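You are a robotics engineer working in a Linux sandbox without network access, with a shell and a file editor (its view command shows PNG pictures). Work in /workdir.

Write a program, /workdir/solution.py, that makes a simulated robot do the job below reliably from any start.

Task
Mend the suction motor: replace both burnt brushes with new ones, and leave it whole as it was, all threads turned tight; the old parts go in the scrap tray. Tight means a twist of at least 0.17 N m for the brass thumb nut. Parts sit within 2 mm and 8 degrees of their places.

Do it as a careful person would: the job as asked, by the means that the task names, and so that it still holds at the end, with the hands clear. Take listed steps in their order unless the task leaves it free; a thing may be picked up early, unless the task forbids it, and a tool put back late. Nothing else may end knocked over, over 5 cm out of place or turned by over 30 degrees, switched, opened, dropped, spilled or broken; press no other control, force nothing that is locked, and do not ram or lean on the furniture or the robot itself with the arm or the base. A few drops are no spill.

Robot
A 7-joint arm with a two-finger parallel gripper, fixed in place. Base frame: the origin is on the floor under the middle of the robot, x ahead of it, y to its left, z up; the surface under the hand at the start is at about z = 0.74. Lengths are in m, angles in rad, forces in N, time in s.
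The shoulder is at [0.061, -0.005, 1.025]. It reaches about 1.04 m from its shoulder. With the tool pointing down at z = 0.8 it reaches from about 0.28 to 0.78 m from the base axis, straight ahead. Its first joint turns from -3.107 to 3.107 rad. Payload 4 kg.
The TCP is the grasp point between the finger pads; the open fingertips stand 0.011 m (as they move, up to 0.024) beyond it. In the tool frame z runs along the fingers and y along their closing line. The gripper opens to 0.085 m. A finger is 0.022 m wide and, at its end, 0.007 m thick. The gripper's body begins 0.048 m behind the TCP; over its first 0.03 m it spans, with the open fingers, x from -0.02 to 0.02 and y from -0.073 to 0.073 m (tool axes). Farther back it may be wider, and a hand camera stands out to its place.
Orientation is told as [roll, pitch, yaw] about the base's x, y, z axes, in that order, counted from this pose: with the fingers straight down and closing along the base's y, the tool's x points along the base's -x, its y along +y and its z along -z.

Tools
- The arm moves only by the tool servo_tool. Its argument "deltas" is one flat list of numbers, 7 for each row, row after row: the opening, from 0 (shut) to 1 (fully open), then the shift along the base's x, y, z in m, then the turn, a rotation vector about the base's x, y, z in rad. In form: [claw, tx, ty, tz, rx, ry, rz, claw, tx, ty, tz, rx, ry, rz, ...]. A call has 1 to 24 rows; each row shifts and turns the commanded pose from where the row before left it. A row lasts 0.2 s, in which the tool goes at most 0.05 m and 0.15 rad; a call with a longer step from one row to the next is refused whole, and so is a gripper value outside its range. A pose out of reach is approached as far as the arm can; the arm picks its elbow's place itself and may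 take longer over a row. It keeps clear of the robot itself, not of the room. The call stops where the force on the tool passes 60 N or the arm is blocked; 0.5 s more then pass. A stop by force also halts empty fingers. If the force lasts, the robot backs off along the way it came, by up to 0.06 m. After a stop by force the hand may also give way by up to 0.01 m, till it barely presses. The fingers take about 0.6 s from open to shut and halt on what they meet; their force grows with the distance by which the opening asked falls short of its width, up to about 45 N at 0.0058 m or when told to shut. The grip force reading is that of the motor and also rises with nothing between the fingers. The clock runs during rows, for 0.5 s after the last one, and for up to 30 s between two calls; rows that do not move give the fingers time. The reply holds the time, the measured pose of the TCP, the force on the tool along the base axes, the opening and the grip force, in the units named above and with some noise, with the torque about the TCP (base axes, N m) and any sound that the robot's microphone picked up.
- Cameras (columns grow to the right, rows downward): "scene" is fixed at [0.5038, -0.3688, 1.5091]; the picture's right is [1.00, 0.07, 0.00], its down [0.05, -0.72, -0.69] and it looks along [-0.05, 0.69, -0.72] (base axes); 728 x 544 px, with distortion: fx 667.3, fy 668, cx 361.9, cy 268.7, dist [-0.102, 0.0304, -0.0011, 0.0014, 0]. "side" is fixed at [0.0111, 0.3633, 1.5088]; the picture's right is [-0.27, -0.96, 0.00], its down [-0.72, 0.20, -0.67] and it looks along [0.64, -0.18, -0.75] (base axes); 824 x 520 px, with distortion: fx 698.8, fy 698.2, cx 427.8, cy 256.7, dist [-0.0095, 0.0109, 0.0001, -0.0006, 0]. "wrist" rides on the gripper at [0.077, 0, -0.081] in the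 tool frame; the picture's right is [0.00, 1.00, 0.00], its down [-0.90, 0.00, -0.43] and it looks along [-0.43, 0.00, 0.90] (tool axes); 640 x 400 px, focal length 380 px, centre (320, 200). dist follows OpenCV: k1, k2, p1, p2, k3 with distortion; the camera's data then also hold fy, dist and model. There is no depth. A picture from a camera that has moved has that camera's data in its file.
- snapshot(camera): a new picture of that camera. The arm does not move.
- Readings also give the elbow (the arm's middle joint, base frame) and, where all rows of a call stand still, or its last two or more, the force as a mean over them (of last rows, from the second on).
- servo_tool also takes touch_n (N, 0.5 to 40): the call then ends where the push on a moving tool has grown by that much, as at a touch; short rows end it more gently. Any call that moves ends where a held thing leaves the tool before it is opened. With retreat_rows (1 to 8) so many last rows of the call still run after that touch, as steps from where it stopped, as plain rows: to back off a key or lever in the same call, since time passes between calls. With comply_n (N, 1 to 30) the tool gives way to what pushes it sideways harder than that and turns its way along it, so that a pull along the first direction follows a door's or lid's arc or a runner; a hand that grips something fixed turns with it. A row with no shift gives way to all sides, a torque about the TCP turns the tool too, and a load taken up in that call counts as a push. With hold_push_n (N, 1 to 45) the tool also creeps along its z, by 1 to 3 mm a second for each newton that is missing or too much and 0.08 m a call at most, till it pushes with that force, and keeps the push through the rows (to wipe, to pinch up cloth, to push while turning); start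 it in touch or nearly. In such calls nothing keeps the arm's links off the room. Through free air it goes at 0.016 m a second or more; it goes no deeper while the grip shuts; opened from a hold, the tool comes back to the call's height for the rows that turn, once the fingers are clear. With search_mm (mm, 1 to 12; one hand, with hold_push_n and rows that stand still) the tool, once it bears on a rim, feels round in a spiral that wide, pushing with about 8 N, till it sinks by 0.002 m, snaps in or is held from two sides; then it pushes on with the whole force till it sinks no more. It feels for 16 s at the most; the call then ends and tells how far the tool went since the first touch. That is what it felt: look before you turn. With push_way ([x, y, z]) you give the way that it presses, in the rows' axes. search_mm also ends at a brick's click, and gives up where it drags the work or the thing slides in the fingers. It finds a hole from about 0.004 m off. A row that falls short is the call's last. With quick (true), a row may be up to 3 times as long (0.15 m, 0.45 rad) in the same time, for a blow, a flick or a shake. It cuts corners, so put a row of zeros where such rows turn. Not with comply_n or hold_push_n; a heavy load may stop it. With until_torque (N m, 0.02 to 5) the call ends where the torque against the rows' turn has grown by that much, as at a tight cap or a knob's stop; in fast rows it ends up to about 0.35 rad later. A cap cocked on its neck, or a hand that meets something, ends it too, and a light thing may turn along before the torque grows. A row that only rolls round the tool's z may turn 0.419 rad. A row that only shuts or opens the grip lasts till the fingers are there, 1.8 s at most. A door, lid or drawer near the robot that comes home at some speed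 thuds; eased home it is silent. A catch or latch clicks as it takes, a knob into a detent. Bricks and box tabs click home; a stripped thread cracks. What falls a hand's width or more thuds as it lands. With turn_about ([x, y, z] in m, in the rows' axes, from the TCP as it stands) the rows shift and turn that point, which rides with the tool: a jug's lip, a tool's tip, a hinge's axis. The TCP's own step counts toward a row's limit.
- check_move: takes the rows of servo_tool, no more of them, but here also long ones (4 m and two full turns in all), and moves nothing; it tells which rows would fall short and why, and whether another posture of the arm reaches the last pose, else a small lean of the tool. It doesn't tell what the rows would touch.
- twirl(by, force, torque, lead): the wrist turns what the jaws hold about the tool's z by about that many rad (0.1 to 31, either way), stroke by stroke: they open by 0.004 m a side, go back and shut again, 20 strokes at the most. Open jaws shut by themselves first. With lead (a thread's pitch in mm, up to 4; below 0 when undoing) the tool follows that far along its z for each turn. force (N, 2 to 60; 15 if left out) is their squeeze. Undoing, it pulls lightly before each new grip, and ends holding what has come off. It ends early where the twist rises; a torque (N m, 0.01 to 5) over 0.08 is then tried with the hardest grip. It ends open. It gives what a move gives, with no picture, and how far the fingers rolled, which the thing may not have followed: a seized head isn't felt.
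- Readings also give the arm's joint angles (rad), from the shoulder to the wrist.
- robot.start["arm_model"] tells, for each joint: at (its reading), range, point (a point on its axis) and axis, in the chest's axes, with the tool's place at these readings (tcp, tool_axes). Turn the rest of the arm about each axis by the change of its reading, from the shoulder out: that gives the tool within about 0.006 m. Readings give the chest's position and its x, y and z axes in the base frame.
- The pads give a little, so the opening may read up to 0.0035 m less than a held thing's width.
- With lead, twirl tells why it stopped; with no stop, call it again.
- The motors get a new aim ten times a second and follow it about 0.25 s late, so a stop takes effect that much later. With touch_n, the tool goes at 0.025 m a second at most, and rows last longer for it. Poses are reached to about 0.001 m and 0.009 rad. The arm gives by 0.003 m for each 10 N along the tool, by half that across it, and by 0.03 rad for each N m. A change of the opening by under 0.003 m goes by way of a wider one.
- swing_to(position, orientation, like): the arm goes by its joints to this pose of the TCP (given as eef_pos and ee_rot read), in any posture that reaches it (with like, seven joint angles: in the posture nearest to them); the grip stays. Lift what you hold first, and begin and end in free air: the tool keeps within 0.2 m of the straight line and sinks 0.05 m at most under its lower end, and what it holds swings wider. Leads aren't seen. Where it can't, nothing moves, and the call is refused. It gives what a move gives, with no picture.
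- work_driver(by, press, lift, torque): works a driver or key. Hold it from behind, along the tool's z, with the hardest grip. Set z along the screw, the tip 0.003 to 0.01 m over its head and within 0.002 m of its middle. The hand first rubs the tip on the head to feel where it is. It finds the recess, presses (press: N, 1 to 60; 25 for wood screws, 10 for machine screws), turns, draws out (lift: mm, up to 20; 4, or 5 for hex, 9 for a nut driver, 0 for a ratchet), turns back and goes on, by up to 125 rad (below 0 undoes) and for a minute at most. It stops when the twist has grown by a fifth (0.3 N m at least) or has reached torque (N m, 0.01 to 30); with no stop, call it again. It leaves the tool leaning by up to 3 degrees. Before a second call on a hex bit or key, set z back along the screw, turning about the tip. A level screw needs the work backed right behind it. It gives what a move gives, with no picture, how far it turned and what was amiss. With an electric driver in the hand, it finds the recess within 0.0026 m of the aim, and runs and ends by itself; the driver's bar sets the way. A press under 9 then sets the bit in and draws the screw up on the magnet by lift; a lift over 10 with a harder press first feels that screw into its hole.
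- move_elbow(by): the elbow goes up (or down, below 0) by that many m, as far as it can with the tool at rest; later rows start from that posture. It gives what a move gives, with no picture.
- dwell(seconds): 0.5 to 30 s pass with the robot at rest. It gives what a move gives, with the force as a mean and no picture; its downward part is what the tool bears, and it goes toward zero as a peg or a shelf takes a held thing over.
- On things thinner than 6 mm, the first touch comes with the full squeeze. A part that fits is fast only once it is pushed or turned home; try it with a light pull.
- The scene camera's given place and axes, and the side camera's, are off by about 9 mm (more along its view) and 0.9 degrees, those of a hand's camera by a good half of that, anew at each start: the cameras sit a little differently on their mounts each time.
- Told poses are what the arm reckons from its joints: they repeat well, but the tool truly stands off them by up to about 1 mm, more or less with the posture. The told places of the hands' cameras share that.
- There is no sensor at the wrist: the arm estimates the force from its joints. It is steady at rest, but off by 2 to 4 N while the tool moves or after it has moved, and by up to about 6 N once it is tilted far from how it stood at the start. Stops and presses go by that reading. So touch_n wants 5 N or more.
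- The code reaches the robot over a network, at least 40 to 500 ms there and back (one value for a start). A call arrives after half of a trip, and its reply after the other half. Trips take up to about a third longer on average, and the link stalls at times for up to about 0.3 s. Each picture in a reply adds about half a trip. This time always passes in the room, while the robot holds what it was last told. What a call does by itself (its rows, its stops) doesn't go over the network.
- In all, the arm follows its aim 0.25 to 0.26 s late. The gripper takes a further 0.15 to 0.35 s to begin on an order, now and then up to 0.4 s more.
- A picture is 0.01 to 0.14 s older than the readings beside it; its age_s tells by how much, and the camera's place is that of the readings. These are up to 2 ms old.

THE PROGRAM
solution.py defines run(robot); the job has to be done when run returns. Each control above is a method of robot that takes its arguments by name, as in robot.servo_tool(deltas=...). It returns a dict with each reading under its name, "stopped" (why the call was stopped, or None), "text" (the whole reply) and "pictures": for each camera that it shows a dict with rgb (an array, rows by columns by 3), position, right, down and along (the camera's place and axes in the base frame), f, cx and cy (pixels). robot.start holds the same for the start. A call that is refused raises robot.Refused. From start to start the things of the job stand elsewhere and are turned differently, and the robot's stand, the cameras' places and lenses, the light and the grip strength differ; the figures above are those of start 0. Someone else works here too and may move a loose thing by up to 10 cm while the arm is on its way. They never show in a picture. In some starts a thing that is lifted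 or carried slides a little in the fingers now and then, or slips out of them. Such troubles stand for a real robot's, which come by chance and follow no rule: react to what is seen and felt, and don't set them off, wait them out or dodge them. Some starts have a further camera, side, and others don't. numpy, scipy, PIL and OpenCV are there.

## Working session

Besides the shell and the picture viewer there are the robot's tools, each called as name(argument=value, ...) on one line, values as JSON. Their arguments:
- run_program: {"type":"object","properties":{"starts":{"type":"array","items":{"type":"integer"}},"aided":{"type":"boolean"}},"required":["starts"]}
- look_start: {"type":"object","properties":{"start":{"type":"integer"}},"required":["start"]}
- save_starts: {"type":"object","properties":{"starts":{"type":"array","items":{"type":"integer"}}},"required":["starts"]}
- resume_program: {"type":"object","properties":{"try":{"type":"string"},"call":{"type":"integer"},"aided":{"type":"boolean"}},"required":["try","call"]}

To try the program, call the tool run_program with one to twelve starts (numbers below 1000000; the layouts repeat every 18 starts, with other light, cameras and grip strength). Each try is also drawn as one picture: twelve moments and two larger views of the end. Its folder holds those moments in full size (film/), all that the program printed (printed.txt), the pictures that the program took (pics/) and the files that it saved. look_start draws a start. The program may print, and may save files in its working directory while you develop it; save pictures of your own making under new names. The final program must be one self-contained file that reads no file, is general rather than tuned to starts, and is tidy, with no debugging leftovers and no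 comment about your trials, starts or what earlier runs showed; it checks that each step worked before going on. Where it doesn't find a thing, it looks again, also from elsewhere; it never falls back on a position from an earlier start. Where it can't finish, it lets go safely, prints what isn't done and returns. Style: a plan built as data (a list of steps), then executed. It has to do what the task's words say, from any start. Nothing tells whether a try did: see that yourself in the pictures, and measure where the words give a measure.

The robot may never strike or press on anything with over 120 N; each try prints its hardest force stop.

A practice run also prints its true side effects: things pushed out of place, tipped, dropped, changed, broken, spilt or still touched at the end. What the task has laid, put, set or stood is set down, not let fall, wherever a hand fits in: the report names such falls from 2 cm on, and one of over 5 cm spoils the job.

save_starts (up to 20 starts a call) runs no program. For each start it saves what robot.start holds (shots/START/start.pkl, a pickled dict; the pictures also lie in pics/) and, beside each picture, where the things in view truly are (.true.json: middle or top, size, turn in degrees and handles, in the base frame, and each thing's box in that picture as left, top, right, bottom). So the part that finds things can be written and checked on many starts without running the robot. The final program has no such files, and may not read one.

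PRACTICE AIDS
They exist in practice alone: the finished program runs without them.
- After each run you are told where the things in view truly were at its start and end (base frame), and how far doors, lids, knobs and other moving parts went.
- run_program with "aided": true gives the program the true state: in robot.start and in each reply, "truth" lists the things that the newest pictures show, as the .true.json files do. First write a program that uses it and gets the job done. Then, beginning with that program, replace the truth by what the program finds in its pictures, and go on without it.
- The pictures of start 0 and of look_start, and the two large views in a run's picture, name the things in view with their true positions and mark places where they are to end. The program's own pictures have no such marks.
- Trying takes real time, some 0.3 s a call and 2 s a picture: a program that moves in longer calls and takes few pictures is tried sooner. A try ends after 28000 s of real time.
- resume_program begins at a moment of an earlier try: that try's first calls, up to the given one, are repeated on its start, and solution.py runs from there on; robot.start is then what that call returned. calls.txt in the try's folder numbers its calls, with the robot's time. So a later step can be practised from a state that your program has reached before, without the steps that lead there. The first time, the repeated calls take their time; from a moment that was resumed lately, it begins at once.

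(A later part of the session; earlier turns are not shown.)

resume_program(try="028_start81", call=496)

```text
start 81: the program ran to its end; ended at 1051 s after 16 calls; force stops 0; side effects: mo fan is still touched; picture: runs/029_start81/film.png
truly, at the start (base frame, m): blue carbon brush middle [0.436, 0.327, 0.748], turned 17.0 degrees; blue carbon brush middle [0.58, 0.149, 0.748], turned 27.0 degrees; end bracket middle [0.535, 0.238, 0.86], turned -45.0 degrees; brass thumb nut middle [0.568, 0.271, 0.869], turned -45.0 degrees; brass thumb nut middle [0.503, 0.206, 0.869], turned -45.0 degrees; white cooling fan middle [0.535, 0.238, 0.883], turned -45.0 degrees; burnt brush middle [0.558, 0.215, 0.842], turned -45.0 degrees; burnt brush middle [0.512, 0.261, 0.842], turned 135.0 degrees; scrap top [0.705, 0.147, 0.744], turned -45.0 degrees; suction motor middle [0.542, 0.245, 0.818], turned -45.0 degrees; motor leaflet middle [0.726, 0.38, 0.873], turned -48.0 degrees; scrap tray middle [0.705, 0.147, 0.754], turned -45.0 degrees
truly, at the end (base frame, m): blue carbon brush middle [0.513, 0.26, 0.842], turned 135.0 degrees; blue carbon brush middle [0.556, 0.216, 0.842], turned -45.0 degrees; end bracket middle [0.535, 0.238, 0.86], turned -44.0 degrees; brass thumb nut middle [0.567, 0.271, 0.869], turned -25.0 degrees; brass thumb nut middle [0.502, 0.206, 0.869], turned -115.0 degrees; white cooling fan middle [0.535, 0.239, 0.893], turned -68.0 degrees; burnt brush middle [0.692, 0.159, 0.752], turned 45.0 degrees; burnt brush middle [0.717, 0.134, 0.752], turned -136.0 degrees; scrap top [0.705, 0.147, 0.744], turned -45.0 degrees; suction motor middle [0.541, 0.245, 0.818], turned -45.0 degrees; motor leaflet middle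 [0.726, 0.38, 0.873], turned -48.0 degrees; scrap tray middle [0.705, 0.147, 0.754], turned -45.0 degrees; valet caddy middle [0.249, 0.518, 0.756], turned -45.0 degrees
after the press z 0.9082 Fz 1.7 width 0.0165 stopped in row 14: the force on the tool changed by as much as was asked; the commanded pose now lies on the row's line, as far along as the tool got ['heard: snap']
pull 0 z 0.9082 Fz 0.9 width 0.0165 None []
pull 1 z 0.9082 Fz -1.7 width 0.0165 None []
pull 2 z 0.9082 Fz -4.8 width 0.0165 None []
pull 3 z 0.9082 Fz -5.0 width 0.0165 None []
pull 4 z 0.9115 Fz 0.5 width 0.0165 None ['heard: pop']
pull 5 z 0.9119 Fz -0.2 width 0.0165 None []
pull 6 z 0.9119 Fz -0.2 width 0.0165 None []
pull 7 z 0.9130 Fz -1.0 width 0.0165 None []
pull 8 z 0.9129 Fz -1.3 width 0.0165 None []
pull 9 z 0.9140 Fz -2.1 width 0.0165 None []
pull 10 z 0.9148 Fz -1.9 width 0.0165 None []
pull 11 z 0.9148 Fz -1.7 width 0.0165 None []
pull 12 z 0.9159 Fz -1.9 width 0.0165 None []
pull 13 z 0.9170 Fz -2.0 width 0.0165 None []
pull 14 z 0.9170 Fz -2.0 width 0.0165 None []
pull 15 z 0.9180 Fz -2.4 width 0.0165 None []
```

```bash
cd /workdir; cp dev/final_028.py solution.py; md5sum solution.py
```

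```text
8cbc7d01c01cab498ccf1855a9c3f907  solution.py
```

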